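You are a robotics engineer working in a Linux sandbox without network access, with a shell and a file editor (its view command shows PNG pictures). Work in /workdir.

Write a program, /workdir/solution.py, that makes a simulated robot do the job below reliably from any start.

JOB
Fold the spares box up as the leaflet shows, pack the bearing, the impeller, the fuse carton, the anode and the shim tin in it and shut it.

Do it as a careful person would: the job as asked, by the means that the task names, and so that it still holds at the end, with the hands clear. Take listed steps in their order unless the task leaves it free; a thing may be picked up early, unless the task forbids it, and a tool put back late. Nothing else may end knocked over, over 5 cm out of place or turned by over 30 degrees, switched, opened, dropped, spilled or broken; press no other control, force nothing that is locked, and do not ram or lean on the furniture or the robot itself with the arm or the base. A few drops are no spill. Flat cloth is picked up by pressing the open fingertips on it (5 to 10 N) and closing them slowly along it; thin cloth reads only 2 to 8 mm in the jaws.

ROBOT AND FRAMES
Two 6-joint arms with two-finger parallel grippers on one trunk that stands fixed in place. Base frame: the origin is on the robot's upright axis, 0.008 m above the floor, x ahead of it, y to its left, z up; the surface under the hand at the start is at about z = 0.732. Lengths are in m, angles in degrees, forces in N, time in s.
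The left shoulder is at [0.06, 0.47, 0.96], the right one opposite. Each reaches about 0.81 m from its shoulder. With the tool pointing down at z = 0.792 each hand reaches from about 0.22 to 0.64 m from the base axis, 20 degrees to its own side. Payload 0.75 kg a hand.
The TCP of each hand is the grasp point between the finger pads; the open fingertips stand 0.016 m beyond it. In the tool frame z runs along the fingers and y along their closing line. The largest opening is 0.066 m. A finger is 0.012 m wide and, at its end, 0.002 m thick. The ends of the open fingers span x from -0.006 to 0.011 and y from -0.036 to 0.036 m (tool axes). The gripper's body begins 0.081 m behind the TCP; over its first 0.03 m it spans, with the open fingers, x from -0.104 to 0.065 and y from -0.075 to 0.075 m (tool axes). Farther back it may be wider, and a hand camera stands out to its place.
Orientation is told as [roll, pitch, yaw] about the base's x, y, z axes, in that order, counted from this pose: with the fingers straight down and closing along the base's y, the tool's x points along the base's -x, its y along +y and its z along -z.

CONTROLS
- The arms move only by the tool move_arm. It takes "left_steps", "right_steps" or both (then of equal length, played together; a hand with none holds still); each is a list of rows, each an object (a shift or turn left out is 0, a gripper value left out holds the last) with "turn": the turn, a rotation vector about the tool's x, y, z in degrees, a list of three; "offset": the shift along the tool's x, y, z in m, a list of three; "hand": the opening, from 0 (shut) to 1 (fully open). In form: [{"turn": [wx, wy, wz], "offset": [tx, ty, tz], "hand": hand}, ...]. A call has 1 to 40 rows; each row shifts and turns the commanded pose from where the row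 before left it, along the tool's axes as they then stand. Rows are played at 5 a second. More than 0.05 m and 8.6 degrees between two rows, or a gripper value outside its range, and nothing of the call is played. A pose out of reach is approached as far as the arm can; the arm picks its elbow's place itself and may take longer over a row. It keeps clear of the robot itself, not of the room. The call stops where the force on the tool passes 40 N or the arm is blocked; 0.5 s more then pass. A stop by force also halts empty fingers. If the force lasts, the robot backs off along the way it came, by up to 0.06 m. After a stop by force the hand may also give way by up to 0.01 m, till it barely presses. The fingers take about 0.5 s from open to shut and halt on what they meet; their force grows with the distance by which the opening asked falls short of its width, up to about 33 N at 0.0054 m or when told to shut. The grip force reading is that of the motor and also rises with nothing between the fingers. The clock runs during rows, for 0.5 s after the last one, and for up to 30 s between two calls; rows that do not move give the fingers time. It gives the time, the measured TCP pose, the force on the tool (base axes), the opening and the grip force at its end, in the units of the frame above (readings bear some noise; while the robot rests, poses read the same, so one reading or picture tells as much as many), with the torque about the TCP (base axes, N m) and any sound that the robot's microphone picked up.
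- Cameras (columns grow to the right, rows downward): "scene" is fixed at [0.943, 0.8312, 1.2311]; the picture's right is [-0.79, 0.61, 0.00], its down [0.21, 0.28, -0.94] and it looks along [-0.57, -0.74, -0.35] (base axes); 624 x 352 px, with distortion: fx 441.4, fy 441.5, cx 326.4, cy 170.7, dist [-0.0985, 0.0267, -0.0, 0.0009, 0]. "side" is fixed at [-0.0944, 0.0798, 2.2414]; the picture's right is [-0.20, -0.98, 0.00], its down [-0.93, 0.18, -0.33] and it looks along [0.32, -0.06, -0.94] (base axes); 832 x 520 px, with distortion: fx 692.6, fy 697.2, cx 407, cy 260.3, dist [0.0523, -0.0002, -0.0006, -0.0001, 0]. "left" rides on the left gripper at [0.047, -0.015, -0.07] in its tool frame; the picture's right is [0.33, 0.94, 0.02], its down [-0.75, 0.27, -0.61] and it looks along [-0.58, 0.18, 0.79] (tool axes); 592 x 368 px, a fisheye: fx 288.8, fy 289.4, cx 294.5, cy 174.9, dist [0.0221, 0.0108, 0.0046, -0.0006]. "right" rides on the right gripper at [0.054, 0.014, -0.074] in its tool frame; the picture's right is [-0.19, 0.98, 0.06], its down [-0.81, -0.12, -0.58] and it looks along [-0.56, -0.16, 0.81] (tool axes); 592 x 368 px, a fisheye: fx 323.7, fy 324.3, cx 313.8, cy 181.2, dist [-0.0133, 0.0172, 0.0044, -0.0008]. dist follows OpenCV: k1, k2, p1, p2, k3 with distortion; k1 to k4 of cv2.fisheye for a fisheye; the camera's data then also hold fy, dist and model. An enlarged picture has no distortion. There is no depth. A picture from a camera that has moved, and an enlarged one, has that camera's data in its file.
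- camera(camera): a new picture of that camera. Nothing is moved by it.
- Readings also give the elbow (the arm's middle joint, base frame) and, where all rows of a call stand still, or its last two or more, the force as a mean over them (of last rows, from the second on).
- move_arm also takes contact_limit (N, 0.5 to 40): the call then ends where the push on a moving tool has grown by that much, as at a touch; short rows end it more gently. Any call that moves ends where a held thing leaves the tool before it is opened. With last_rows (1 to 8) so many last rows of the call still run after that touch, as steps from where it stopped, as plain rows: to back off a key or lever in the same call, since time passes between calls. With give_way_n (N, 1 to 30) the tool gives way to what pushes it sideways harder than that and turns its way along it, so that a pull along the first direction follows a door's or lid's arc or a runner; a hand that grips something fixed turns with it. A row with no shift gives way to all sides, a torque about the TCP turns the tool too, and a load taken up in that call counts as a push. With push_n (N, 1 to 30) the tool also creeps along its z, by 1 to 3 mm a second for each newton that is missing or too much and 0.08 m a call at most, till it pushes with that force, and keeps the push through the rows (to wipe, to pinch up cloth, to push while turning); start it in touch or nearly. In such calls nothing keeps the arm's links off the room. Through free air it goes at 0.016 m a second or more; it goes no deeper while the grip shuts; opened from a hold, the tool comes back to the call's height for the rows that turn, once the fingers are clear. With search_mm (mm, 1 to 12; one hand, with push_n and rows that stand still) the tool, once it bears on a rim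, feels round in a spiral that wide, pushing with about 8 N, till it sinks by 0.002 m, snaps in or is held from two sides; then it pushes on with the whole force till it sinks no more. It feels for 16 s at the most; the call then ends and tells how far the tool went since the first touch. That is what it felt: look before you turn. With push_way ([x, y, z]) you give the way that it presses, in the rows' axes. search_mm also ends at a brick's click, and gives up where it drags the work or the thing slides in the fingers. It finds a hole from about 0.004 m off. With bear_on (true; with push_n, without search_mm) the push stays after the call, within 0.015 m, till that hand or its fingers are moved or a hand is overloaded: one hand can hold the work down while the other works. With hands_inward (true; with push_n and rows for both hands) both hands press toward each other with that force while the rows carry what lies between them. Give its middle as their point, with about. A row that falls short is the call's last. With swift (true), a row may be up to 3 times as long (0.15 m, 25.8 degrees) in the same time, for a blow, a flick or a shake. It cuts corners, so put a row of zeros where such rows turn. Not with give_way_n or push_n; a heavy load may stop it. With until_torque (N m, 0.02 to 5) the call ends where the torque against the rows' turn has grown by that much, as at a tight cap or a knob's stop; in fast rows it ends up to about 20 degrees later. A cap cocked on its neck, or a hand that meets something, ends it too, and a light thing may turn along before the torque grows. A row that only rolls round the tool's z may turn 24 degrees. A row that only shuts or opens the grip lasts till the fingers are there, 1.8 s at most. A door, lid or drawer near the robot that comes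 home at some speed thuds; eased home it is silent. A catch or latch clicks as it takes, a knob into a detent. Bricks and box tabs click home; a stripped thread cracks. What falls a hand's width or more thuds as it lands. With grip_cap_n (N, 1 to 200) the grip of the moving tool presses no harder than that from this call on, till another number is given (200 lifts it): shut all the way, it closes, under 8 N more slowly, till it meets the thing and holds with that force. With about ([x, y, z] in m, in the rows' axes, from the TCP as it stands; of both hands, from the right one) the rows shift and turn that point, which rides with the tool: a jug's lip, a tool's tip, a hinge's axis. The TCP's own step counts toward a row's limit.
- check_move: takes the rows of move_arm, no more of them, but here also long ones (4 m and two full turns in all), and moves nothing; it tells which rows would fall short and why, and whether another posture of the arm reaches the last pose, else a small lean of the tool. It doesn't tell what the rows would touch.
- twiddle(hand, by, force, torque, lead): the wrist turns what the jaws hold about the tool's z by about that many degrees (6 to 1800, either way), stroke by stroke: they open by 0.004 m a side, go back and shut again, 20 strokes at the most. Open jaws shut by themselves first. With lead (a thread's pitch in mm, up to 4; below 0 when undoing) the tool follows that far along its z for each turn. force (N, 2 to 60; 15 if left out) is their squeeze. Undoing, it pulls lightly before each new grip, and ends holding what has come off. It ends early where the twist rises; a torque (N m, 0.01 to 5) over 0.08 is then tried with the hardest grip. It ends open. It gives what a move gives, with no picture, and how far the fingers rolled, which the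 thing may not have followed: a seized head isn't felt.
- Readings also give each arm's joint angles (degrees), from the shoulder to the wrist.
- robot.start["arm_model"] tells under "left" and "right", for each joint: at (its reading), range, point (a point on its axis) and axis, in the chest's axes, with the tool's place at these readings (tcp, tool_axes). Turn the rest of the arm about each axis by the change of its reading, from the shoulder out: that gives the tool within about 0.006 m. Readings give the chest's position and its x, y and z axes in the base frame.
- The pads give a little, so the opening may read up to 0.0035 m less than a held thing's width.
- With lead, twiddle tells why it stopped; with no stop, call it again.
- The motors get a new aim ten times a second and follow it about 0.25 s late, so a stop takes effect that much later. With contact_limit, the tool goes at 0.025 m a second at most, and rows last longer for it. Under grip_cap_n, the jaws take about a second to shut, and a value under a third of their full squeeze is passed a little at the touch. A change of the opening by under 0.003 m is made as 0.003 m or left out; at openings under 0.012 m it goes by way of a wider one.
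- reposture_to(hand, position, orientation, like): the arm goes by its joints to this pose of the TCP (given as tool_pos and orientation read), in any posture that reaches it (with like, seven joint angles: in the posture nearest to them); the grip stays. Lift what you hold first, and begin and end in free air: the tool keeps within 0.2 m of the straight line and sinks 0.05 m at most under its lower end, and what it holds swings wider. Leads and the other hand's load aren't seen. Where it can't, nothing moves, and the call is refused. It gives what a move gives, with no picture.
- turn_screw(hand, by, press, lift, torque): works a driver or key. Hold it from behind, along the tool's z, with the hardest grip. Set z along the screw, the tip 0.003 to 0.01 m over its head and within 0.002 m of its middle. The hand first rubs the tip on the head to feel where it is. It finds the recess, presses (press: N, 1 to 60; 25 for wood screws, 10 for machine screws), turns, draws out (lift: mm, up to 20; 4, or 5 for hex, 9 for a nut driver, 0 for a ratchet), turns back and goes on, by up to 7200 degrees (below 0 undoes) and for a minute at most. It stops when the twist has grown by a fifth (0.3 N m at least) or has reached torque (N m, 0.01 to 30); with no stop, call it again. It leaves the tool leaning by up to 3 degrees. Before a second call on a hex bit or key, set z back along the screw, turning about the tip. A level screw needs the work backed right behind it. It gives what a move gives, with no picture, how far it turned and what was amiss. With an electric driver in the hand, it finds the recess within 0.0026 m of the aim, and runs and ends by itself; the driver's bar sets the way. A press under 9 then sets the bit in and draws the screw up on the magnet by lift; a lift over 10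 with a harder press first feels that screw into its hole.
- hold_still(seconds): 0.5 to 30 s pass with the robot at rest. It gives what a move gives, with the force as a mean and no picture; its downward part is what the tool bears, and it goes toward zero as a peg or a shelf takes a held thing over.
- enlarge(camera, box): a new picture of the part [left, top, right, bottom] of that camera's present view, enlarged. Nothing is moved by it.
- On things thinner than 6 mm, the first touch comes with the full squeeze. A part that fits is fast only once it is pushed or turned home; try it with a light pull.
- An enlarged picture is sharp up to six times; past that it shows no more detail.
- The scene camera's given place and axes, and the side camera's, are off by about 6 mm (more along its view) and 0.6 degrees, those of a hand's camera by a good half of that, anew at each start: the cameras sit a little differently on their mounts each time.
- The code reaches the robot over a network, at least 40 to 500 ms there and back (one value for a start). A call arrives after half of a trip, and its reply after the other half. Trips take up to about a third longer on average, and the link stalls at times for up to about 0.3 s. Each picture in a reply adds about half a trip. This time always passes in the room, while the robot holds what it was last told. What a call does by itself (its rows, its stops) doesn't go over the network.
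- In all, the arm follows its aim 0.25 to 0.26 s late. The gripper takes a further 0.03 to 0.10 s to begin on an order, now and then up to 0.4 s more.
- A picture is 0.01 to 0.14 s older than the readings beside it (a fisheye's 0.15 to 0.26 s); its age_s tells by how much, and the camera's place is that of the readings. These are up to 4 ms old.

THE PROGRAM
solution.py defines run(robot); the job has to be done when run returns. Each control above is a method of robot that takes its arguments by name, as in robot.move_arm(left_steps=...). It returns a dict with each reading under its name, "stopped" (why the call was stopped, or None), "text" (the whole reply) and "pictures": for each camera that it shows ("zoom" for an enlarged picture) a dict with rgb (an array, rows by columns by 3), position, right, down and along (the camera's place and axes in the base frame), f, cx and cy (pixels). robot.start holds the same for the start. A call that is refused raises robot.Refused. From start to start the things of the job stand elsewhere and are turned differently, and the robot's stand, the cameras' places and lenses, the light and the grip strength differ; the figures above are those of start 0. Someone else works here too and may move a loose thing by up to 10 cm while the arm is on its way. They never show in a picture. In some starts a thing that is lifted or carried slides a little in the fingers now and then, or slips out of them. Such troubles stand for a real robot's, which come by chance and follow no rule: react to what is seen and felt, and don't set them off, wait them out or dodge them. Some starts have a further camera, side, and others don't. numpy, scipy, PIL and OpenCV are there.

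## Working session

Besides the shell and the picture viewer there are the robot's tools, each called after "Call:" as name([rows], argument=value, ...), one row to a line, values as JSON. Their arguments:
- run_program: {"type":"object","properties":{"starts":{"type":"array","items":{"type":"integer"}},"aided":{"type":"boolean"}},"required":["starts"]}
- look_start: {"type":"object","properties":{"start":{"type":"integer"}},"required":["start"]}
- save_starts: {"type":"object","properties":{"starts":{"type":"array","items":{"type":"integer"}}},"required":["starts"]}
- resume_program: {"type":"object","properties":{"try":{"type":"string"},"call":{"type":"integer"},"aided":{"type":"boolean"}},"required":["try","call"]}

Start 0 reads:
time_s: 0.0
left_tool_pos: [0.4094, 0.5604, 0.9252]
left_orientation: [-0.5, 2.0, 0.0]
left_force: [-0.1, 0.6, 0.3]
left_wrist_torque: [0.02, -0.02, -0.02]
left_opening: 0.0659
left_grip_force: 0.1
left_joint angles: [-14.5, 7.0, 0.0, 107.8, 0.0, 67.3, -14.5]
left_elbow: [0.1529, 0.4938, 1.2503]
right_tool_pos: [0.267, -0.3807, 1.0425]
right_orientation: [0.0, 0.4, 0.1]
right_force: [0.2, 0.3, 0.0]
right_wrist_torque: [-0.01, 0.03, 0.0]
right_opening: 0.0659
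right_grip_force: 0.1
right_joint angles: [23.2, -25.0, 0.0, 117.8, 0.2, 87.6, 23.0]
right_elbow: [-0.0071, -0.4991, 1.2569]
chest position: [-0.0001, -0.0001, 0.9599]
chest axes: [[1.0, 0.0, 0.0], [0.0, 1.0, 0.0], [0.0, 0.0, 1.0]]
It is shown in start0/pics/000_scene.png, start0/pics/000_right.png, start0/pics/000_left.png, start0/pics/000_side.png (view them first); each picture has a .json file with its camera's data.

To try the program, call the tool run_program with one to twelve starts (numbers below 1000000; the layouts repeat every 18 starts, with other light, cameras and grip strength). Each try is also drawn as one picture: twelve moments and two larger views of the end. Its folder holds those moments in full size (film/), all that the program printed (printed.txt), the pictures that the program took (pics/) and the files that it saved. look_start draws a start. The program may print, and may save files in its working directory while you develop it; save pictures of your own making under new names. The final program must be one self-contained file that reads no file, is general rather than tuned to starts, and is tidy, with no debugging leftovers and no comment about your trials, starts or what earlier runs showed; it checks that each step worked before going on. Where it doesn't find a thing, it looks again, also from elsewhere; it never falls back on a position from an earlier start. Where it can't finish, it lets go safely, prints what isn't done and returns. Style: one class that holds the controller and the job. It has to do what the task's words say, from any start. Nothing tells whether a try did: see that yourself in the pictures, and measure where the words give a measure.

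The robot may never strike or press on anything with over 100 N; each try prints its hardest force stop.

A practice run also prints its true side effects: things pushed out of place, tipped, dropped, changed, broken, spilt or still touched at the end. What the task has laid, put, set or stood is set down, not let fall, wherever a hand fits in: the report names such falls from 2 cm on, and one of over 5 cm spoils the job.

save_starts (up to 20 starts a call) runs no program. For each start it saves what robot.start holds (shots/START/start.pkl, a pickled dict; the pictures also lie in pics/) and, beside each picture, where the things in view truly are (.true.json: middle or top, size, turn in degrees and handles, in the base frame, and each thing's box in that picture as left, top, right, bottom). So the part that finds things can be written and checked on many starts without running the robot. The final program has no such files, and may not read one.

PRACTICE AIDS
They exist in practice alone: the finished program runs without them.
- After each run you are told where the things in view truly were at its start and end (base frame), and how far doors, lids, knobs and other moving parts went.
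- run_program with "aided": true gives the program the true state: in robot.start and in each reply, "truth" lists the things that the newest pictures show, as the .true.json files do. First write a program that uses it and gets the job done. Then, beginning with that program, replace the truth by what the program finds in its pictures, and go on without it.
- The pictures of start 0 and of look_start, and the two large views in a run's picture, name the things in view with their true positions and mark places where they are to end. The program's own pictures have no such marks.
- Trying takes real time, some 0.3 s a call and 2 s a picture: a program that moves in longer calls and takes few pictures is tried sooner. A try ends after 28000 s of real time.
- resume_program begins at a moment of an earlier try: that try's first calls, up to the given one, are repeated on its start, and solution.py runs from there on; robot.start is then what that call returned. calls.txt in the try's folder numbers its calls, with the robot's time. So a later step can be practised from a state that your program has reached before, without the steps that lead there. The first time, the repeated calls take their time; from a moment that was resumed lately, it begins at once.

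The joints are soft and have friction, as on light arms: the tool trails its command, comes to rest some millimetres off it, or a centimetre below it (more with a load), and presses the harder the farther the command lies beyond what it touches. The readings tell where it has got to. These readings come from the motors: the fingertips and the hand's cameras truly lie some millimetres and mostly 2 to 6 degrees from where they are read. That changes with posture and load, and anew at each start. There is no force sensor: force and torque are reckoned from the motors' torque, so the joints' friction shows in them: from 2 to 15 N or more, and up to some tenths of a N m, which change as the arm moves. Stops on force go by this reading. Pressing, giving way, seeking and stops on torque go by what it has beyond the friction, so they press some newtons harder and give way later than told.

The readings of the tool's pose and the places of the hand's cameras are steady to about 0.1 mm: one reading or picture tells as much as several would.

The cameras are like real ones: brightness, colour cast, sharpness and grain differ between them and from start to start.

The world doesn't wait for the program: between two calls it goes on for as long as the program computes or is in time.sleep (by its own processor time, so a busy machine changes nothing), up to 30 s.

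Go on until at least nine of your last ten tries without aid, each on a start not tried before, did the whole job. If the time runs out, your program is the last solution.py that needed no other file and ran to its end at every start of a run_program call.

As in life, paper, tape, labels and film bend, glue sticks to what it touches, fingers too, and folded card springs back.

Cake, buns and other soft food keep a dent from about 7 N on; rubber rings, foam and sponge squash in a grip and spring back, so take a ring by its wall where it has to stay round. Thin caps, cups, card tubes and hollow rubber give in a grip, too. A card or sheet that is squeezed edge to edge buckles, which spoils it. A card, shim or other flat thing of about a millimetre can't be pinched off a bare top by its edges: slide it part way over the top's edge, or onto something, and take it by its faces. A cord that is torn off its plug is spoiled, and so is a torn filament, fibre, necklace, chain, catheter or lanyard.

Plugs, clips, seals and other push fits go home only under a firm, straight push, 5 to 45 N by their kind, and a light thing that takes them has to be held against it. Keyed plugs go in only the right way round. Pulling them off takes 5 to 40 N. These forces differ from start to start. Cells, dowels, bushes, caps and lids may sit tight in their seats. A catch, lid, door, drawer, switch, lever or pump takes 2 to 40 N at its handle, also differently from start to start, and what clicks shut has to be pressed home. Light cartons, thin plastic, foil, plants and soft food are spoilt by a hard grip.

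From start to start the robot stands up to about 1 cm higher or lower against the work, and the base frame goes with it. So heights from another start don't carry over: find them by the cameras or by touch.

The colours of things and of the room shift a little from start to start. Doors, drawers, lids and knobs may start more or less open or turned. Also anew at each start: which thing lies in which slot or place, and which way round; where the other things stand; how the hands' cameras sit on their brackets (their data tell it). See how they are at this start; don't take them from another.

```bash
cd /workdir; ls -laR . | head -50; cat start0/pics/*.json; nproc; free -g
```

```text
.:
total 16
drwxr-xr-x  4 agent agent 4096 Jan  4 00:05 .
drwxr-xr-x 22 root  root  4096 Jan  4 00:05 ..
drwxr-xr-x  2 agent agent 4096 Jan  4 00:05 pics
drwxr-xr-x  3 agent agent 4096 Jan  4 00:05 start0

./pics:
total 8
drwxr-xr-x 2 agent agent 4096 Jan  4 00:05 .
drwxr-xr-x 4 agent agent 4096 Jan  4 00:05 ..

./start0:
total 12
drwxr-xr-x 3 agent agent 4096 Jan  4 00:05 .
drwxr-xr-x 4 agent agent 4096 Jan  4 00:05 ..
drwxr-xr-x 2 agent agent 4096 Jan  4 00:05 pics

./start0/pics:
total 1508
drwxr-xr-x 2 agent agent   4096 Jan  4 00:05 .
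drwxr-xr-x 3 agent agent   4096 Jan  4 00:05 ..
-rw-r--r-- 1 agent agent    273 Jan  1  1970 000_left.json
-rw-r--r-- 1 agent agent 251244 Jan  1  1970 000_left.png
-rw-r--r-- 1 agent agent    277 Jan  1  1970 000_right.json
-rw-r--r-- 1 agent agent 338465 Jan  1  1970 000_right.png
-rw-r--r-- 1 agent agent    270 Jan  1  1970 000_scene.json
-rw-r--r-- 1 agent agent 293363 Jan  1  1970 000_scene.png
-rw-r--r-- 1 agent agent    278 Jan  1  1970 000_side.json
-rw-r--r-- 1 agent agent 630396 Jan  1  1970 000_side.png
{"position": [0.3647, 0.5447, 0.9977], "right": [-0.3285, 0.9443, -0.0196], "down": [0.7679, 0.2791, 0.5766], "along": [0.55, 0.1744, -0.8168], "f": 288.8, "cx": 294.5, "cy": 174.9, "fy": 289.4, "dist": [0.0221, 0.0108, 0.0046, -0.0006], "model": "fisheye", "age_s": 0.184}{"position": [0.214, -0.3661, 1.1193], "right": [0.1853, 0.9807, -0.0624], "down": [0.8125, -0.1171, 0.5711], "along": [0.5528, -0.1566, -0.8185], "f": 323.7, "cx": 313.8, "cy": 181.2, "fy": 324.3, "dist": [-0.0133, 0.0172, 0.0044, -0.0008], "model": "fisheye", "age_s": 0.171}{"position": [0.943, 0.8312, 1.2311], "right": [-0.7909, 0.612, 0.0], "down": [0.213, 0.2753, -0.9375], "along": [-0.5737, -0.7414, -0.348], "f": 441.4, "cx": 326.4, "cy": 170.7, "fy": 441.5, "dist": [-0.0985, 0.0267, -0.0, 0.0009, 0], "model": "radial", "age_s": 0.046}{"position": [-0.0944, 0.0798, 2.2414], "right": [-0.195, -0.9808, 0.0], "down": [-0.9259, 0.1841, -0.3299], "along": [0.3235, -0.0643, -0.944], "f": 692.6, "cx": 407.0, "cy": 260.3, "fy": 697.2, "dist": [0.0523, -0.0002, -0.0006, -0.0001, 0], "model": "radial", "age_s": 0.063}2
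               total        used        free      shared  buff/cache   available
Mem:               3           0           3           0           0           3
Swap:              0           0           0
```

View /workdir/start0/pics/000_scene.png

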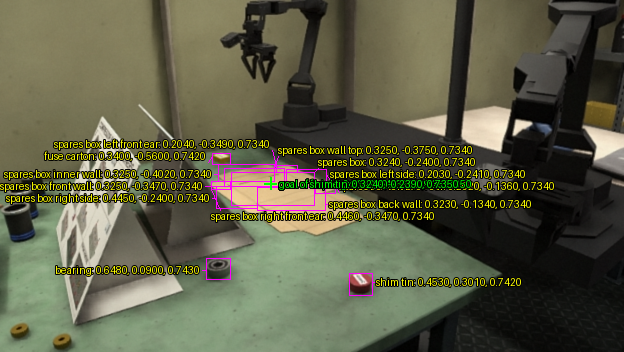

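View /workdir/start0/pics/000_side.png

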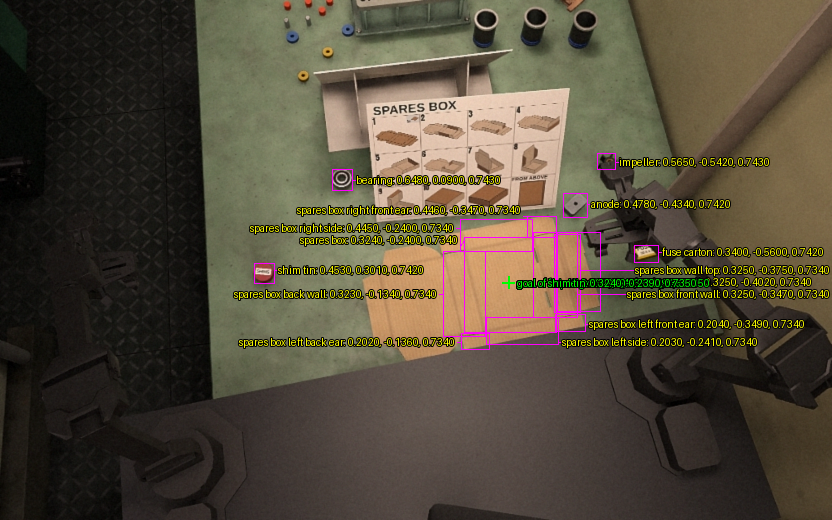

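View /workdir/start0/pics/000_left.png

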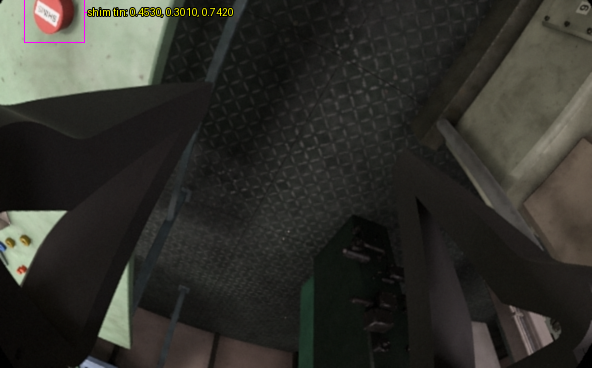

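View /workdir/start0/pics/000_right.png

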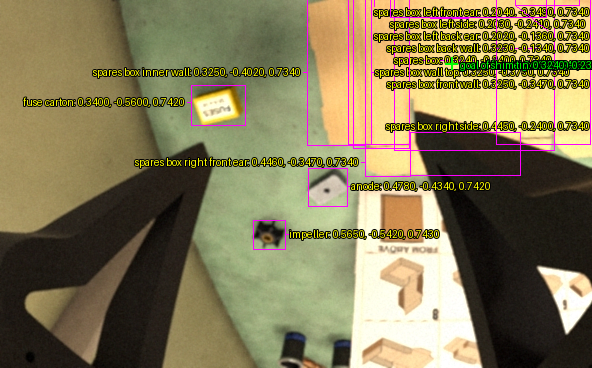

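Call:
save_starts(starts=[0,1,2,3,4,5,6,7,8,9,10,11,12,13,14,15,16,17])

```text
shots/0: start.pkl, pics/000_scene.true.json, pics/000_right.true.json, pics/000_left.true.json, pics/000_side.true.json
shots/1: start.pkl, pics/000_scene.true.json, pics/000_right.true.json, pics/000_left.true.json, pics/000_side.true.json
shots/2: start.pkl, pics/000_scene.true.json, pics/000_right.true.json, pics/000_left.true.json, pics/000_side.true.json
shots/3: start.pkl, pics/000_scene.true.json, pics/000_right.true.json, pics/000_left.true.json, pics/000_side.true.json
shots/4: start.pkl, pics/000_scene.true.json, pics/000_right.true.json, pics/000_left.true.json, pics/000_side.true.json
shots/5: start.pkl, pics/000_scene.true.json, pics/000_right.true.json, pics/000_left.true.json, pics/000_side.true.json
shots/6: start.pkl, pics/000_scene.true.json, pics/000_right.true.json, pics/000_left.true.json, pics/000_side.true.json
shots/7: start.pkl, pics/000_scene.true.json, pics/000_right.true.json, pics/000_left.true.json, pics/000_side.true.json
shots/8: start.pkl, pics/000_scene.true.json, pics/000_right.true.json, pics/000_left.true.json, pics/000_side.true.json
shots/9: start.pkl, pics/000_scene.true.json, pics/000_right.true.json, pics/000_left.true.json, pics/000_side.true.json
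shots/10: start.pkl, pics/000_scene.true.json, pics/000_right.true.json, pics/000_left.true.json, pics/000_side.true.json
shots/11: start.pkl, pics/000_scene.true.json, pics/000_right.true.json, pics/000_left.true.json, pics/000_side.true.json
shots/12: start.pkl, pics/000_scene.true.json, pics/000_right.true.json, pics/000_left.true.json, pics/000_side.true.json
shots/13: start.pkl, pics/000_scene.true.json, pics/000_right.true.json, pics/000_left.true.json, pics/000_side.true.json
shots/14: start.pkl, pics/000_scene.true.json, pics/000_right.true.json, pics/000_left.true.json, pics/000_side.true.json
shots/15: start.pkl, pics/000_scene.true.json, pics/000_right.true.json, pics/000_left.true.json, pics/000_side.true.json
shots/16: start.pkl, pics/000_scene.true.json, pics/000_right.true.json, pics/000_left.true.json, pics/000_side.true.json
shots/17: start.pkl, pics/000_scene.true.json, pics/000_right.true.json, pics/000_left.true.json, pics/000_side.true.json
```

```bash
cd /workdir; ls -R . | head -60
```

```text
.:
pics
shots
start0

./pics:

./shots:
0
1
10
11
12
13
14
15
16
17
2
3
4
5
6
7
8
9

./shots/0:
pics
start.pkl

./shots/0/pics:
000_left.json
000_left.png
000_left.true.json
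000_right.json
000_right.png
000_right.true.json
000_scene.json
000_scene.png
000_scene.true.json
000_side.json
000_side.png
000_side.true.json

./shots/1:
pics
start.pkl

./shots/1/pics:
000_left.json
000_left.png
000_left.true.json
000_right.json
000_right.png
000_right.true.json
000_scene.json
000_scene.png
000_scene.true.json
000_side.json
```

```bash
cd /workdir; cat shots/0/pics/000_side.true.json; echo; python3 -c "
import pickle
d=pickle.load(open('shots/0/start.pkl','rb'))
for k,v in d.items():
    if k=='pictures':
        for c,p in v.items(): print(c,{a:(b.shape if a=='rgb' else b) for a,b in p.items()})
    else: print(k,':',v)
"; python3 -V; pip list 2>/dev/null
```

```text
{"time_s": 0.0, "things": [{"name": "spares box", "centre": [0.324, -0.24, 0.734], "size": [0.193, 0.163, 0.003], "yaw": 0.0, "tilt": 0, "foot_top_z": [0.732, 0.735], "box": [464, 237, 556, 332]}, {"name": "bearing", "centre": [0.648, 0.09, 0.743], "size": [0.047, 0.047, 0.021], "yaw": 98.0, "tilt": 0, "foot_top_z": [0.732, 0.753], "box": [332, 169, 352, 190]}, {"name": "spares box inside", "top": [0.324, -0.239, 0.735], "size": [0.166, 0.126], "yaw": 0.0}, {"name": "impeller", "centre": [0.565, -0.542, 0.743], "size": [0.052, 0.045, 0.021], "yaw": -150.0, "tilt": 0, "foot_top_z": [0.732, 0.753], "box": [597, 153, 615, 169]}, {"name": "fuse carton", "centre": [0.34, -0.56, 0.742], "size": [0.056, 0.038, 0.02], "yaw": -85.0, "tilt": 0, "foot_top_z": [0.732, 0.752], "box": [634, 245, 658, 262]}, {"name": "anode", "centre": [0.478, -0.434, 0.742], "size": [0.052, 0.03, 0.019], "yaw": 122.0, "tilt": 0, "foot_top_z": [0.732, 0.751], "box": [563, 193, 587, 217]}, {"name": "shim tin", "centre": [0.453, 0.301, 0.742], "size": [0.044, 0.044, 0.02], "yaw": -106.0, "tilt": 0, "foot_top_z": [0.732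, 0.752], "box": [254, 263, 274, 283]}, {"name": "spares box wall top", "centre": [0.325, -0.375, 0.734], "moves": "turns", "axis": [-1.0, -0.01, 0.0], "pivot": [0.325, -0.371, 0.734], "now": -0.0, "shut_open": [90.0, 0.0], "box": [554, 234, 580, 312]}, {"name": "spares box inner wall", "centre": [0.325, -0.402, 0.734], "handles": [[0.325, -0.418, 0.734]], "moves": "turns", "axis": [-1.0, -0.01, 0.0], "pivot": [0.325, -0.378, 0.734], "now": -0.0, "shut_open": [90.0, 0.0], "box": [557, 232, 600, 311]}, {"name": "spares box front wall", "centre": [0.325, -0.347, 0.734], "moves": "turns", "axis": [-1.0, -0.01, 0.0], "pivot": [0.325, -0.322, 0.734], "now": -0.0, "shut_open": [90.0, 0.0], "box": [533, 232, 577, 317]}, {"name": "spares box left front ear", "centre": [0.204, -0.349, 0.734], "handles": [[0.214, -0.371, 0.734]], "moves": "turns", "axis": [-1.0, -0.01, 0.0], "pivot": [0.203, -0.32, 0.734], "now": -0.0, "shut_open": [90.0, 0.0], "box": [555, 314, 585, 331]}, {"name": "spares box left side", "centre": [0.203, -0.241, 0.734], "moves": "turns", "axis": [-0.01, 1.0, 0.0], "pivot": [0.228, -0.241, 0.734], "now": 0.0, "shut_open": [90.0, 0.0], "box": [486, 317, 558, 344]}, {"name": "spares box right front ear", "centre": [0.446, -0.347, 0.734], "handles": [[0.442, -0.37, 0.734]], "moves": "turns", "axis": [-1.0, -0.01, 0.0], "pivot": [0.446, -0.318, 0.734], "now": -0.0, "shut_open": [90.0, 0.0], "box": [527, 216, 556, 237]}, {"name": "spares box right side", "centre": [0.445, -0.24, 0.734], "moves": "turns", "axis": [0.01, -1.0, 0.0], "pivot": [0.421, -0.24, 0.734], "now": 0.0, "shut_open": [90.0, 0.0], "box": [460, 219, 532, 251]}, {"name": "spares box back wall", "centre": [0.323, -0.134, 0.734], "moves": "turns", "axis": [1.0, 0.01, 0.0], "pivot": [0.323, -0.159, 0.734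], "now": -0.0, "shut_open": [90.0, 0.0], "box": [443, 251, 485, 336]}, {"name": "spares box left back ear", "centre": [0.202, -0.136, 0.734], "handles": [[0.212, -0.115, 0.734]], "moves": "turns", "axis": [1.0, 0.01, 0.0], "pivot": [0.202, -0.163, 0.734], "now": 0.0, "shut_open": [90.0, 0.0], "box": [461, 333, 489, 349]}]}
stopped : None
text : time_s: 0.0
left_tool_pos: [0.4094, 0.5604, 0.9252]
left_orientation: [-0.5, 2.0, 0.0]
left_force: [-0.1, 0.6, 0.3]
left_wrist_torque: [0.02, -0.02, -0.02]
left_opening: 0.0659
left_grip_force: 0.1
left_joint angles: [-14.5, 7.0, 0.0, 107.8, 0.0, 67.3, -14.5]
left_elbow: [0.1529, 0.4938, 1.2503]
right_tool_pos: [0.267, -0.3807, 1.0425]
right_orientation: [0.0, 0.4, 0.1]
right_force: [0.2, 0.3, 0.0]
right_wrist_torque: [-0.01, 0.03, 0.0]
right_opening: 0.0659
right_grip_force: 0.1
right_joint angles: [23.2, -25.0, 0.0, 117.8, 0.2, 87.6, 23.0]
right_elbow: [-0.0071, -0.4991, 1.2569]
chest position: [-0.0001, -0.0001, 0.9599]
chest axes: [[1.0, 0.0, 0.0], [0.0, 1.0, 0.0], [0.0, 0.0, 1.0]]
time_s : 0.0
left_tool_pos : [0.4094, 0.5604, 0.9252]
left_orientation : [-0.5, 2.0, 0.0]
left_force : [-0.1, 0.6, 0.3]
left_wrist_torque : [0.02, -0.02, -0.02]
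left_opening : 0.0659
left_grip_force : 0.1
left_joint angles : [-14.5, 7.0, 0.0, 107.8, 0.0, 67.3, -14.5]
left_elbow : [0.1529, 0.4938, 1.2503]
right_tool_pos : [0.267, -0.3807, 1.0425]
right_orientation : [0.0, 0.4, 0.1]
right_force : [0.2, 0.3, 0.0]
right_wrist_torque : [-0.01, 0.03, 0.0]
right_opening : 0.0659
right_grip_force : 0.1
right_joint angles : [23.2, -25.0, 0.0, 117.8, 0.2, 87.6, 23.0]
right_elbow : [-0.0071, -0.4991, 1.2569]
chest position : [-0.0001, -0.0001, 0.9599]
chest axes : [[1.0, 0.0, 0.0], [0.0, 1.0, 0.0], [0.0, 0.0, 1.0]]
scene {'position': array([0.943 , 0.8312, 1.2311]), 'right': array([-0.7909,  0.612 ,  0.    ]), 'down': array([ 0.213 ,  0.2753, -0.9375]), 'along': array([-0.5737, -0.7414, -0.348 ]), 'f': 441.4, 'cx': 326.4, 'cy': 170.7, 'fy': 441.5, 'dist': array([-0.0985,  0.0267, -0.    ,  0.0009,  0.    ]), 'model': 'radial', 'age_s': 0.046, 'rgb': (352, 624, 3)}
right {'position': array([ 0.214 , -0.3661,  1.1193]), 'right': array([ 0.1853,  0.9807, -0.0624]), 'down': array([ 0.8125, -0.1171,  0.5711]), 'along': array([ 0.5528, -0.1566, -0.8185]), 'f': 323.7, 'cx': 313.8, 'cy': 181.2, 'fy': 324.3, 'dist': array([-0.0133,  0.0172,  0.0044, -0.0008]), 'model': 'fisheye', 'age_s': 0.171, 'rgb': (368, 592, 3)}
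left {'position': array([0.3647, 0.5447, 0.9977]), 'right': array([-0.3285,  0.9443, -0.0196]), 'down': array([0.7679, 0.2791, 0.5766]), 'along': array([ 0.55  ,  0.1744, -0.8168]), 'f': 288.8, 'cx': 294.5, 'cy': 174.9, 'fy': 289.4, 'dist': array([ 0.0221,  0.0108,  0.0046, -0.0006]), 'model': 'fisheye', 'age_s': 0.184, 'rgb': (368, 592, 3)}
side {'position': array([-0.0944,  0.0798,  2.2414]), 'right': array([-0.195 , -0.9808,  0.    ]), 'down': array([-0.9259,  0.1841, -0.3299]), 'along': array([ 0.3235, -0.0643, -0.944 ]), 'f': 692.6, 'cx': 407.0, 'cy': 260.3, 'fy': 697.2, 'dist': array([ 0.0523, -0.0002, -0.0006, -0.0001,  0.    ]), 'model': 'radial', 'age_s': 0.063, 'rgb': (520, 832, 3)}
arm_model : {'left': {'at': [-14.49, 7.01, 0.0, 107.77, 0.0, 67.33, -14.49], 'range': [[-175.0, 175.0], [-104.0, 70.0], [0.0, 0.0], [2.0, 178.0], [-175.0, 175.0], [-105.0, 126.0], [-175.0, 175.0]], 'point': [[0.06, 0.47, -0.0481], [0.06, 0.47, 0.0], [0.06, 0.47, 0.0], [0.1527, 0.4939, 0.2905], [0.3285, 0.5394, 0.2067], [0.4164, 0.5621, 0.1648], [0.4127, 0.5611, 0.0601]], 'axis': [[0.0, 0.0, -1.0], [-0.2502, 0.9682, 0.0], [0.0, 0.0, 0.0], [-0.2502, 0.9682, 0.0], [-0.8791, -0.2272, 0.4191], [-0.2501, 0.9682, 0.0001], [0.0356, 0.0091, 0.9993]], 'slides': [False, False, False, False, False, False, False], 'tcp': [0.4094, 0.5603, -0.0348], 'tool_axes': [[-0.9994, -0.0006, 0.0348], [-0.0009, 1.0, -0.0091], [-0.0348, -0.0091, -0.9994]]}, 'right': {'at': [23.17, -24.96, 0.0, 117.83, 0.19, 87.58, 23.02], 'range': [[-175.0, 175.0], [-104.0, 70.0], [0.0, 0.0], [2.0, 178.0], [-175.0, 175.0], [-105.0, 126.0], [-175.0, 175.0]], 'point': [[0.06, -0.47, -0.048], [0.06, -0.47, 0.0], [0.06, -0.47, 0.0], [-0.0068, -0.4986, 0.2971], [0.1769, -0.42, 0.2871], [0.2687, -0.3807, 0.2821], [0.2678, -0.3807,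 0.1774]], 'axis': [[0.0, 0.0, 1.0], [-0.3935, 0.9193, 0.0], [0.0, 0.0, 0.0], [-0.3935, 0.9193, 0.0], [0.9182, 0.393, -0.0499], [-0.3933, 0.9194, 0.0033], [-0.0083, 0.0, -1.0]], 'slides': [False, False, False, False, False, False, False], 'tcp': [0.2671, -0.3807, 0.0824], 'tool_axes': [[-1.0, -0.0018, 0.0075], [-0.0018, 1.0, 0.0], [-0.0075, 0.0, -1.0]]}}
Python 3.13.15
```

View /workdir/shots/0/pics/000_side.png

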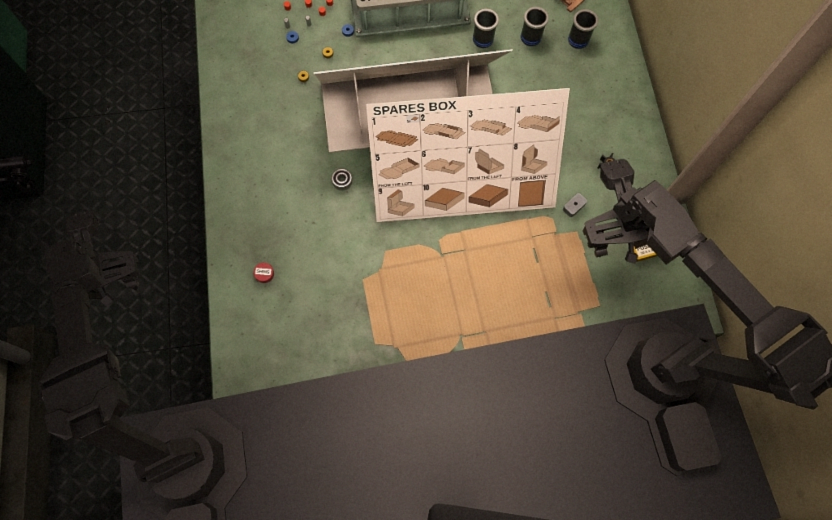

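```bash
cd /workdir; mkdir -p dev; cat > dev/mont.py <<'E'
import pickle, json, numpy as np, cv2, os
from PIL import Image
for cam in ['side','scene']:
    ims=[]
    for s in range(18):
        d=pickle.load(open(f'shots/{s}/start.pkl','rb'))
        p=d['pictures'].get(cam)
        im=cv2.resize(p['rgb'],(624,390)) if p else np.zeros((390,624,3),np.uint8)
        im=im.copy(); cv2.putText(im,str(s),(5,25),0,0.9,(255,255,0),2)
        ims.append(im)
        if p: print(s,cam,p['position'],p['along'],p['rgb'].shape,p['f'])
    for k in range(2):
        Image.fromarray(np.vstack([np.hstack(ims[9*k+3*r:9*k+3*r+3]) for r in range(3)])).save(f'dev/m_{cam}{k}.png')
for s in range(18):
    th={}
    for cam in ['side','scene','left','right']:
        f=f'shots/{s}/pics/000_{cam}.true.json'
        if os.path.exists(f):
            for t in json.load(open(f))['things']: th[t['name']]=t
    d=pickle.load(open(f'shots/{s}/start.pkl','rb'))
    print(s,d['left_tool_pos'],d['right_tool_pos'])
    for n in ['spares box','bearing','impeller','fuse carton','anode','shim tin']:
        t=th.get(n); print('   ',n,t and (t['centre'],t['size'],t['yaw']))
    print('   ',[n for n in th if n not in ['spares box','bearing','impeller','fuse carton','anode','shim tin']] if s<2 else '')
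E
python3 dev/mont.py
```

```text
0 side [-0.0944  0.0798  2.2414] [ 0.3235 -0.0643 -0.944 ] (520, 832, 3) 692.6
1 side [ 0.5851 -0.1786  2.1297] [-0.1704  0.0484 -0.9842] (520, 832, 3) 706.6
2 side [ 0.1137 -0.0836  1.8442] [ 0.3231  0.0358 -0.9457] (520, 832, 3) 638.1
3 side [-0.0579 -0.1493  2.2394] [ 0.3508  0.0141 -0.9364] (520, 832, 3) 699.6
4 side [0.3294 0.0231 1.8152] [-0.0146 -0.1283 -0.9916] (520, 832, 3) 473.3
5 side [ 0.0916 -0.0721  1.7953] [ 0.2797 -0.0374 -0.9593] (520, 832, 3) 619.8
6 side [0.1029 0.1326 1.7631] [ 0.3134 -0.1647 -0.9352] (520, 832, 3) 670.2
7 side [0.0341 0.0239 1.807 ] [ 0.3076 -0.1355 -0.9418] (520, 832, 3) 706.6
8 side [ 0.9948 -0.3796  1.4995] [-0.7559  0.1799 -0.6295] (520, 832, 3) 644.9
9 side [ 0.1212 -0.1651  1.832 ] [ 0.26    0.0778 -0.9625] (520, 832, 3) 709.2
10 side [0.0641 0.1349 1.7607] [ 0.2279 -0.2328 -0.9455] (520, 832, 3) 668.1
11 side [ 0.6513 -0.0506  2.1995] [-0.1428 -0.0976 -0.9849] (520, 832, 3) 706.6
12 side [ 0.0973 -0.1084  1.7625] [ 0.3273 -0.0356 -0.9443] (520, 832, 3) 699.6
13 side [ 0.1136 -0.0679  1.786 ] [ 0.2977 -0.1191 -0.9472] (520, 832, 3) 710.3
14 side [-0.4508  0.7192  2.1139] [ 0.4371 -0.503  -0.7456] (520, 832, 3) 706.6
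15 side [-0.2675  0.6658  2.2118] [ 0.4332 -0.4479 -0.7821] (520, 832, 3) 699.6
16 side [0.0654 0.0623 1.76  ] [ 0.3833 -0.178  -0.9063] (520, 832, 3) 560.9
17 side [-0.1786  0.3082  1.5402] [ 0.5759 -0.2952 -0.7624] (520, 832, 3) 706.6
0 scene [0.943  0.8312 1.2311] [-0.5737 -0.7414 -0.348 ] (352, 624, 3) 441.4
1 scene [-0.1277  0.0042  1.4957] [ 0.6233  0.0331 -0.7812] (352, 624, 3) 309.8
2 scene [0.1511 1.1927 1.448 ] [ 0.1827 -0.8585 -0.4791] (352, 624, 3) 445.8
3 scene [0.1824 0.9337 1.1509] [ 0.2181 -0.9036 -0.3687] (352, 624, 3) 417.2
4 scene [-0.1327 -0.0139  1.491 ] [ 0.5659 -0.1065 -0.8176] (352, 624, 3) 332.0
5 scene [0.7569 0.6635 1.2682] [-0.4571 -0.7546 -0.4708] (352, 624, 3) 387.9
6 scene [0.6621 0.7908 1.1948] [-0.3021 -0.8517 -0.4283] (352, 624, 3) 363.9
7 scene [0.3697 0.7526 1.2863] [ 0.0492 -0.8627 -0.5033] (352, 624, 3) 387.5
8 scene [-0.1431 -0.0102  1.48  ] [ 0.4352 -0.0694 -0.8977] (352, 624, 3) 309.1
9 scene [0.4828 0.7925 1.238 ] [-0.1865 -0.8785 -0.4398] (352, 624, 3) 409.2
10 scene [0.6082 0.7035 1.2223] [-0.344  -0.8118 -0.472 ] (352, 624, 3) 367.0
11 scene [-0.1246 -0.0227  1.5049] [ 0.6817 -0.1881 -0.707 ] (352, 624, 3) 327.8
12 scene [0.3301 1.1263 1.3638] [ 0.0581 -0.902  -0.4279] (352, 624, 3) 445.8
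13 scene [0.109  0.6456 1.1284] [ 0.339  -0.8762 -0.3426] (352, 624, 3) 445.8
14 scene [0.4322 0.7092 1.1289] [-0.2401 -0.9141 -0.3268] (352, 624, 3) 430.4
15 scene [0.8972 0.7065 1.168 ] [-0.4393 -0.8221 -0.3621] (352, 624, 3) 437.0
16 scene [0.1124 0.6858 1.2755] [ 0.3479 -0.8024 -0.4848] (352, 624, 3) 393.5
17 scene [0.1651 0.8379 1.1639] [ 0.1681 -0.8979 -0.4069] (352, 624, 3) 427.3
0 [0.4094, 0.5604, 0.9252] [0.267, -0.3807, 1.0425]
    spares box ([0.324, -0.24, 0.734], [0.193, 0.163, 0.003], 0.0)
    bearing ([0.648, 0.09, 0.743], [0.047, 0.047, 0.021], 98.0)
    impeller ([0.565, -0.542, 0.743], [0.052, 0.045, 0.021], -150.0)
    fuse carton ([0.34, -0.56, 0.742], [0.056, 0.038, 0.02], -85.0)
    anode ([0.478, -0.434, 0.742], [0.052, 0.03, 0.019], 122.0)
    shim tin ([0.453, 0.301, 0.742], [0.044, 0.044, 0.02], -106.0)
    ['spares box inside', 'spares box wall top', 'spares box inner wall', 'spares box front wall', 'spares box left front ear', 'spares box left side', 'spares box right front ear', 'spares box right side', 'spares box back wall', 'spares box left back ear']
1 [0.3453, 0.0763, 0.9909] [0.405, -0.3301, 1.0583]
    spares box ([0.324, -0.109, 0.738], [0.193, 0.163, 0.003], 26.0)
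    bearing ([0.451, -0.32, 0.746], [0.047, 0.047, 0.021], -23.0)
    impeller ([0.601, -0.328, 0.747], [0.052, 0.045, 0.021], 121.0)
    fuse carton ([0.415, 0.225, 0.746], [0.056, 0.038, 0.02], -125.0)
    anode ([0.569, 0.244, 0.746], [0.052, 0.03, 0.019], 123.0)
    shim tin ([0.487, -0.412, 0.746], [0.044, 0.044, 0.02], -52.0)
    ['spares box inside', 'spares box right back ear', 'spares box right lid wing', 'spares box back wall', 'spares box lid', 'spares box right side', 'spares box lid flap', 'spares box left lid wing', 'spares box inner wall', 'spares box left back ear']
2 [0.2717, 0.1018, 1.0674] [0.3069, -0.177, 1.0707]
    spares box ([0.394, -0.063, 0.74], [0.193, 0.163, 0.003], 30.0)
    bearing ([0.489, 0.363, 0.749], [0.047, 0.047, 0.021], 147.0)
    impeller ([0.22, 0.459, 0.749], [0.052, 0.045, 0.021], 40.0)
    fuse carton ([0.537, -0.313, 0.748], [0.056, 0.038, 0.02], -31.0)
    anode ([0.707, -0.218, 0.748], [0.052, 0.03, 0.019], -60.0)
    shim tin ([0.672, -0.361, 0.748], [0.044, 0.044, 0.02], 136.0)
    
3 [0.3707, 0.1942, 1.0313] [0.263, -0.6411, 0.9812]
    spares box ([0.415, 0.009, 0.735], [0.193, 0.163, 0.003], 35.0)
    bearing ([0.433, 0.349, 0.744], [0.047, 0.047, 0.021], 124.0)
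    impeller ([0.564, -0.253, 0.744], [0.052, 0.045, 0.021], -74.0)
    fuse carton ([0.646, -0.128, 0.744], [0.056, 0.038, 0.02], 37.0)
    anode ([0.257, 0.433, 0.743], [0.052, 0.03, 0.019], -125.0)
    shim tin ([0.657, -0.245, 0.744], [0.044, 0.044, 0.02], -173.0)
    
4 [0.3486, 0.0608, 1.0086] [0.4048, -0.3561, 0.9932]
    spares box ([0.326, -0.085, 0.736], [0.193, 0.163, 0.003], 2.0)
    bearing ([0.323, -0.407, 0.744], [0.047, 0.047, 0.021], 136.0)
    impeller ([0.4, -0.387, 0.745], [0.052, 0.045, 0.021], 66.0)
    fuse carton ([0.491, -0.452, 0.744], [0.056, 0.038, 0.02], -120.0)
    anode ([0.455, 0.272, 0.744], [0.052, 0.03, 0.019], -22.0)
    shim tin ([0.552, 0.154, 0.744], [0.044, 0.044, 0.02], -145.0)
    
5 [0.2891, 0.0055, 0.9496] [0.3968, -0.4178, 1.0439]
    spares box ([0.363, -0.234, 0.747], [0.193, 0.163, 0.003], 7.0)
    bearing ([0.649, -0.389, 0.756], [0.047, 0.047, 0.021], 46.0)
    impeller ([0.48, 0.186, 0.756], [0.052, 0.045, 0.021], -111.0)
    fuse carton ([0.401, 0.303, 0.756], [0.056, 0.038, 0.02], 103.0)
    anode ([0.519, -0.41, 0.755], [0.052, 0.03, 0.019], -55.0)
    shim tin ([0.447, -0.488, 0.756], [0.044, 0.044, 0.02], 22.0)
    
6 [0.3448, 0.0805, 1.0066] [0.3088, -0.1729, 1.0753]
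    spares box ([0.365, -0.108, 0.75], [0.193, 0.163, 0.003], 14.0)
    bearing ([0.356, -0.343, 0.759], [0.047, 0.047, 0.021], -179.0)
    impeller ([0.464, 0.384, 0.759], [0.052, 0.045, 0.021], -5.0)
    fuse carton ([0.505, -0.292, 0.758], [0.056, 0.038, 0.02], 50.0)
    anode ([0.504, -0.368, 0.758], [0.052, 0.03, 0.019], -78.0)
    shim tin ([0.583, 0.241, 0.759], [0.044, 0.044, 0.02], 171.0)
    
7 [0.3543, 0.014, 1.0197] [0.3443, -0.4689, 1.0409]
    spares box ([0.342, -0.163, 0.741], [0.193, 0.163, 0.003], 1.0)
    bearing ([0.292, 0.259, 0.75], [0.047, 0.047, 0.021], -64.0)
    impeller ([0.545, 0.281, 0.75], [0.052, 0.045, 0.021], -51.0)
    fuse carton ([0.301, -0.493, 0.749], [0.056, 0.038, 0.02], -4.0)
    anode ([0.406, -0.549, 0.749], [0.052, 0.03, 0.019], -177.0)
    shim tin ([0.391, -0.405, 0.749], [0.044, 0.044, 0.02], 110.0)
    
8 [0.2864, -0.0409, 0.945] [0.2543, -0.3807, 0.9974]
    spares box ([0.253, -0.146, 0.743], [0.193, 0.163, 0.003], -4.0)
    bearing ([0.284, -0.447, 0.752], [0.047, 0.047, 0.021], 117.0)
    impeller ([0.387, 0.228, 0.752], [0.052, 0.045, 0.021], 144.0)
    fuse carton ([0.586, 0.069, 0.752], [0.056, 0.038, 0.02], 133.0)
    anode ([0.372, -0.484, 0.751], [0.052, 0.03, 0.019], 162.0)
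    shim tin ([0.352, -0.605, 0.752], [0.044, 0.044, 0.02], -105.0)
    
9 [0.3484, 0.0633, 1.0081] [0.3867, -0.3099, 1.0114]
    spares box ([0.381, -0.103, 0.743], [0.193, 0.163, 0.003], 21.0)
    bearing ([0.384, -0.399, 0.752], [0.047, 0.047, 0.021], 77.0)
    impeller ([0.495, -0.364, 0.752], [0.052, 0.045, 0.021], 123.0)
    fuse carton ([0.675, -0.428, 0.751], [0.056, 0.038, 0.02], -122.0)
    anode ([0.54, 0.221, 0.751], [0.052, 0.03, 0.019], 127.0)
    shim tin ([0.339, 0.292, 0.752], [0.044, 0.044, 0.02], -120.0)
    
10 [0.2896, 0.0131, 1.038] [0.3343, -0.311, 0.9827]
    spares box ([0.302, -0.155, 0.732], [0.193, 0.163, 0.003], 4.0)
    bearing ([0.495, -0.4, 0.741], [0.047, 0.047, 0.021], 20.0)
    impeller ([0.422, 0.303, 0.741], [0.052, 0.045, 0.021], -161.0)
    fuse carton ([0.36, -0.386, 0.741], [0.056, 0.038, 0.02], -127.0)
    anode ([0.257, -0.447, 0.74], [0.052, 0.03, 0.019], -30.0)
    shim tin ([0.408, 0.204, 0.741], [0.044, 0.044, 0.02], 11.0)
    
11 [0.3497, 0.0542, 0.9872] [0.3613, -0.2893, 1.0335]
    spares box ([0.341, -0.138, 0.744], [0.193, 0.163, 0.003], 10.0)
    bearing ([0.654, -0.41, 0.753], [0.047, 0.047, 0.021], 45.0)
    impeller ([0.564, 0.27, 0.753], [0.052, 0.045, 0.021], 116.0)
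    fuse carton ([0.423, -0.412, 0.753], [0.056, 0.038, 0.02], 103.0)
    anode ([0.417, 0.25, 0.752], [0.052, 0.03, 0.019], -15.0)
    shim tin ([0.582, -0.545, 0.753], [0.044, 0.044, 0.02], 35.0)
    
12 [0.3328, 0.1225, 1.0175] [0.3531, -0.2242, 1.0704]
    spares box ([0.375, -0.067, 0.737], [0.193, 0.163, 0.003], 35.0)
    bearing ([0.269, 0.279, 0.746], [0.047, 0.047, 0.021], 174.0)
    impeller ([0.691, -0.23, 0.746], [0.052, 0.045, 0.021], -138.0)
    fuse carton ([0.577, -0.217, 0.746], [0.056, 0.038, 0.02], 177.0)
    anode ([0.439, 0.371, 0.745], [0.052, 0.03, 0.019], -158.0)
    shim tin ([0.531, -0.34, 0.746], [0.044, 0.044, 0.02], -15.0)
    
13 [0.3539, -0.009, 0.9678] [0.391, -0.4103, 0.9946]
    spares box ([0.337, -0.239, 0.74], [0.193, 0.163, 0.003], -4.0)
    bearing ([0.487, -0.49, 0.748], [0.047, 0.047, 0.021], -27.0)
    impeller ([0.608, 0.17, 0.749], [0.052, 0.045, 0.021], -86.0)
    fuse carton ([0.359, -0.588, 0.748], [0.056, 0.038, 0.02], -35.0)
    anode ([0.65, -0.524, 0.748], [0.052, 0.03, 0.019], -44.0)
    shim tin ([0.502, 0.162, 0.748], [0.044, 0.044, 0.02], 143.0)
    
14 [0.289, -0.0074, 0.9407] [0.2965, -0.3369, 1.0435]
    spares box ([0.351, -0.215, 0.739], [0.193, 0.163, 0.003], 31.0)
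    bearing ([0.356, 0.142, 0.748], [0.047, 0.047, 0.021], 124.0)
    impeller ([0.533, -0.561, 0.748], [0.052, 0.045, 0.021], 11.0)
    fuse carton ([0.428, -0.506, 0.747], [0.056, 0.038, 0.02], -129.0)
    anode ([0.505, -0.468, 0.747], [0.052, 0.03, 0.019], -39.0)
    shim tin ([0.299, 0.193, 0.748], [0.044, 0.044, 0.02], -72.0)
    
15 [0.3522, 0.0376, 0.9923] [0.3421, -0.2408, 1.0481]
    spares box ([0.429, -0.098, 0.737], [0.193, 0.163, 0.003], 5.0)
    bearing ([0.593, 0.248, 0.746], [0.047, 0.047, 0.021], -52.0)
    impeller ([0.462, -0.418, 0.746], [0.052, 0.045, 0.021], -2.0)
    fuse carton ([0.596, -0.444, 0.745], [0.056, 0.038, 0.02], 59.0)
    anode ([0.416, 0.316, 0.745], [0.052, 0.03, 0.019], -91.0)
    shim tin ([0.77, -0.365, 0.745], [0.044, 0.044, 0.02], 4.0)
    
16 [0.3484, 0.0604, 0.992] [0.3633, -0.2924, 0.9623]
    spares box ([0.354, -0.115, 0.732], [0.193, 0.163, 0.003], 5.0)
    bearing ([0.54, 0.195, 0.741], [0.047, 0.047, 0.021], -22.0)
    impeller ([0.467, 0.23, 0.741], [0.052, 0.045, 0.021], -46.0)
    fuse carton ([0.499, -0.383, 0.741], [0.056, 0.038, 0.02], 74.0)
    anode ([0.281, -0.393, 0.74], [0.052, 0.03, 0.019], 18.0)
    shim tin ([0.639, -0.432, 0.741], [0.044, 0.044, 0.02], 173.0)
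    
17 [0.3304, 0.1276, 1.0227] [0.3346, -0.1153, 1.0487]
    spares box ([0.376, -0.005, 0.743], [0.193, 0.163, 0.003], 34.0)
    bearing ([0.573, -0.204, 0.752], [0.047, 0.047, 0.021], -115.0)
    impeller ([0.519, -0.247, 0.752], [0.052, 0.045, 0.021], 106.0)
    fuse carton ([0.298, 0.371, 0.752], [0.056, 0.038, 0.02], 139.0)
    anode ([0.687, -0.178, 0.751], [0.052, 0.03, 0.019], 86.0)
    shim tin ([0.43, 0.346, 0.752], [0.044, 0.044, 0.02], 0.0)
    
```

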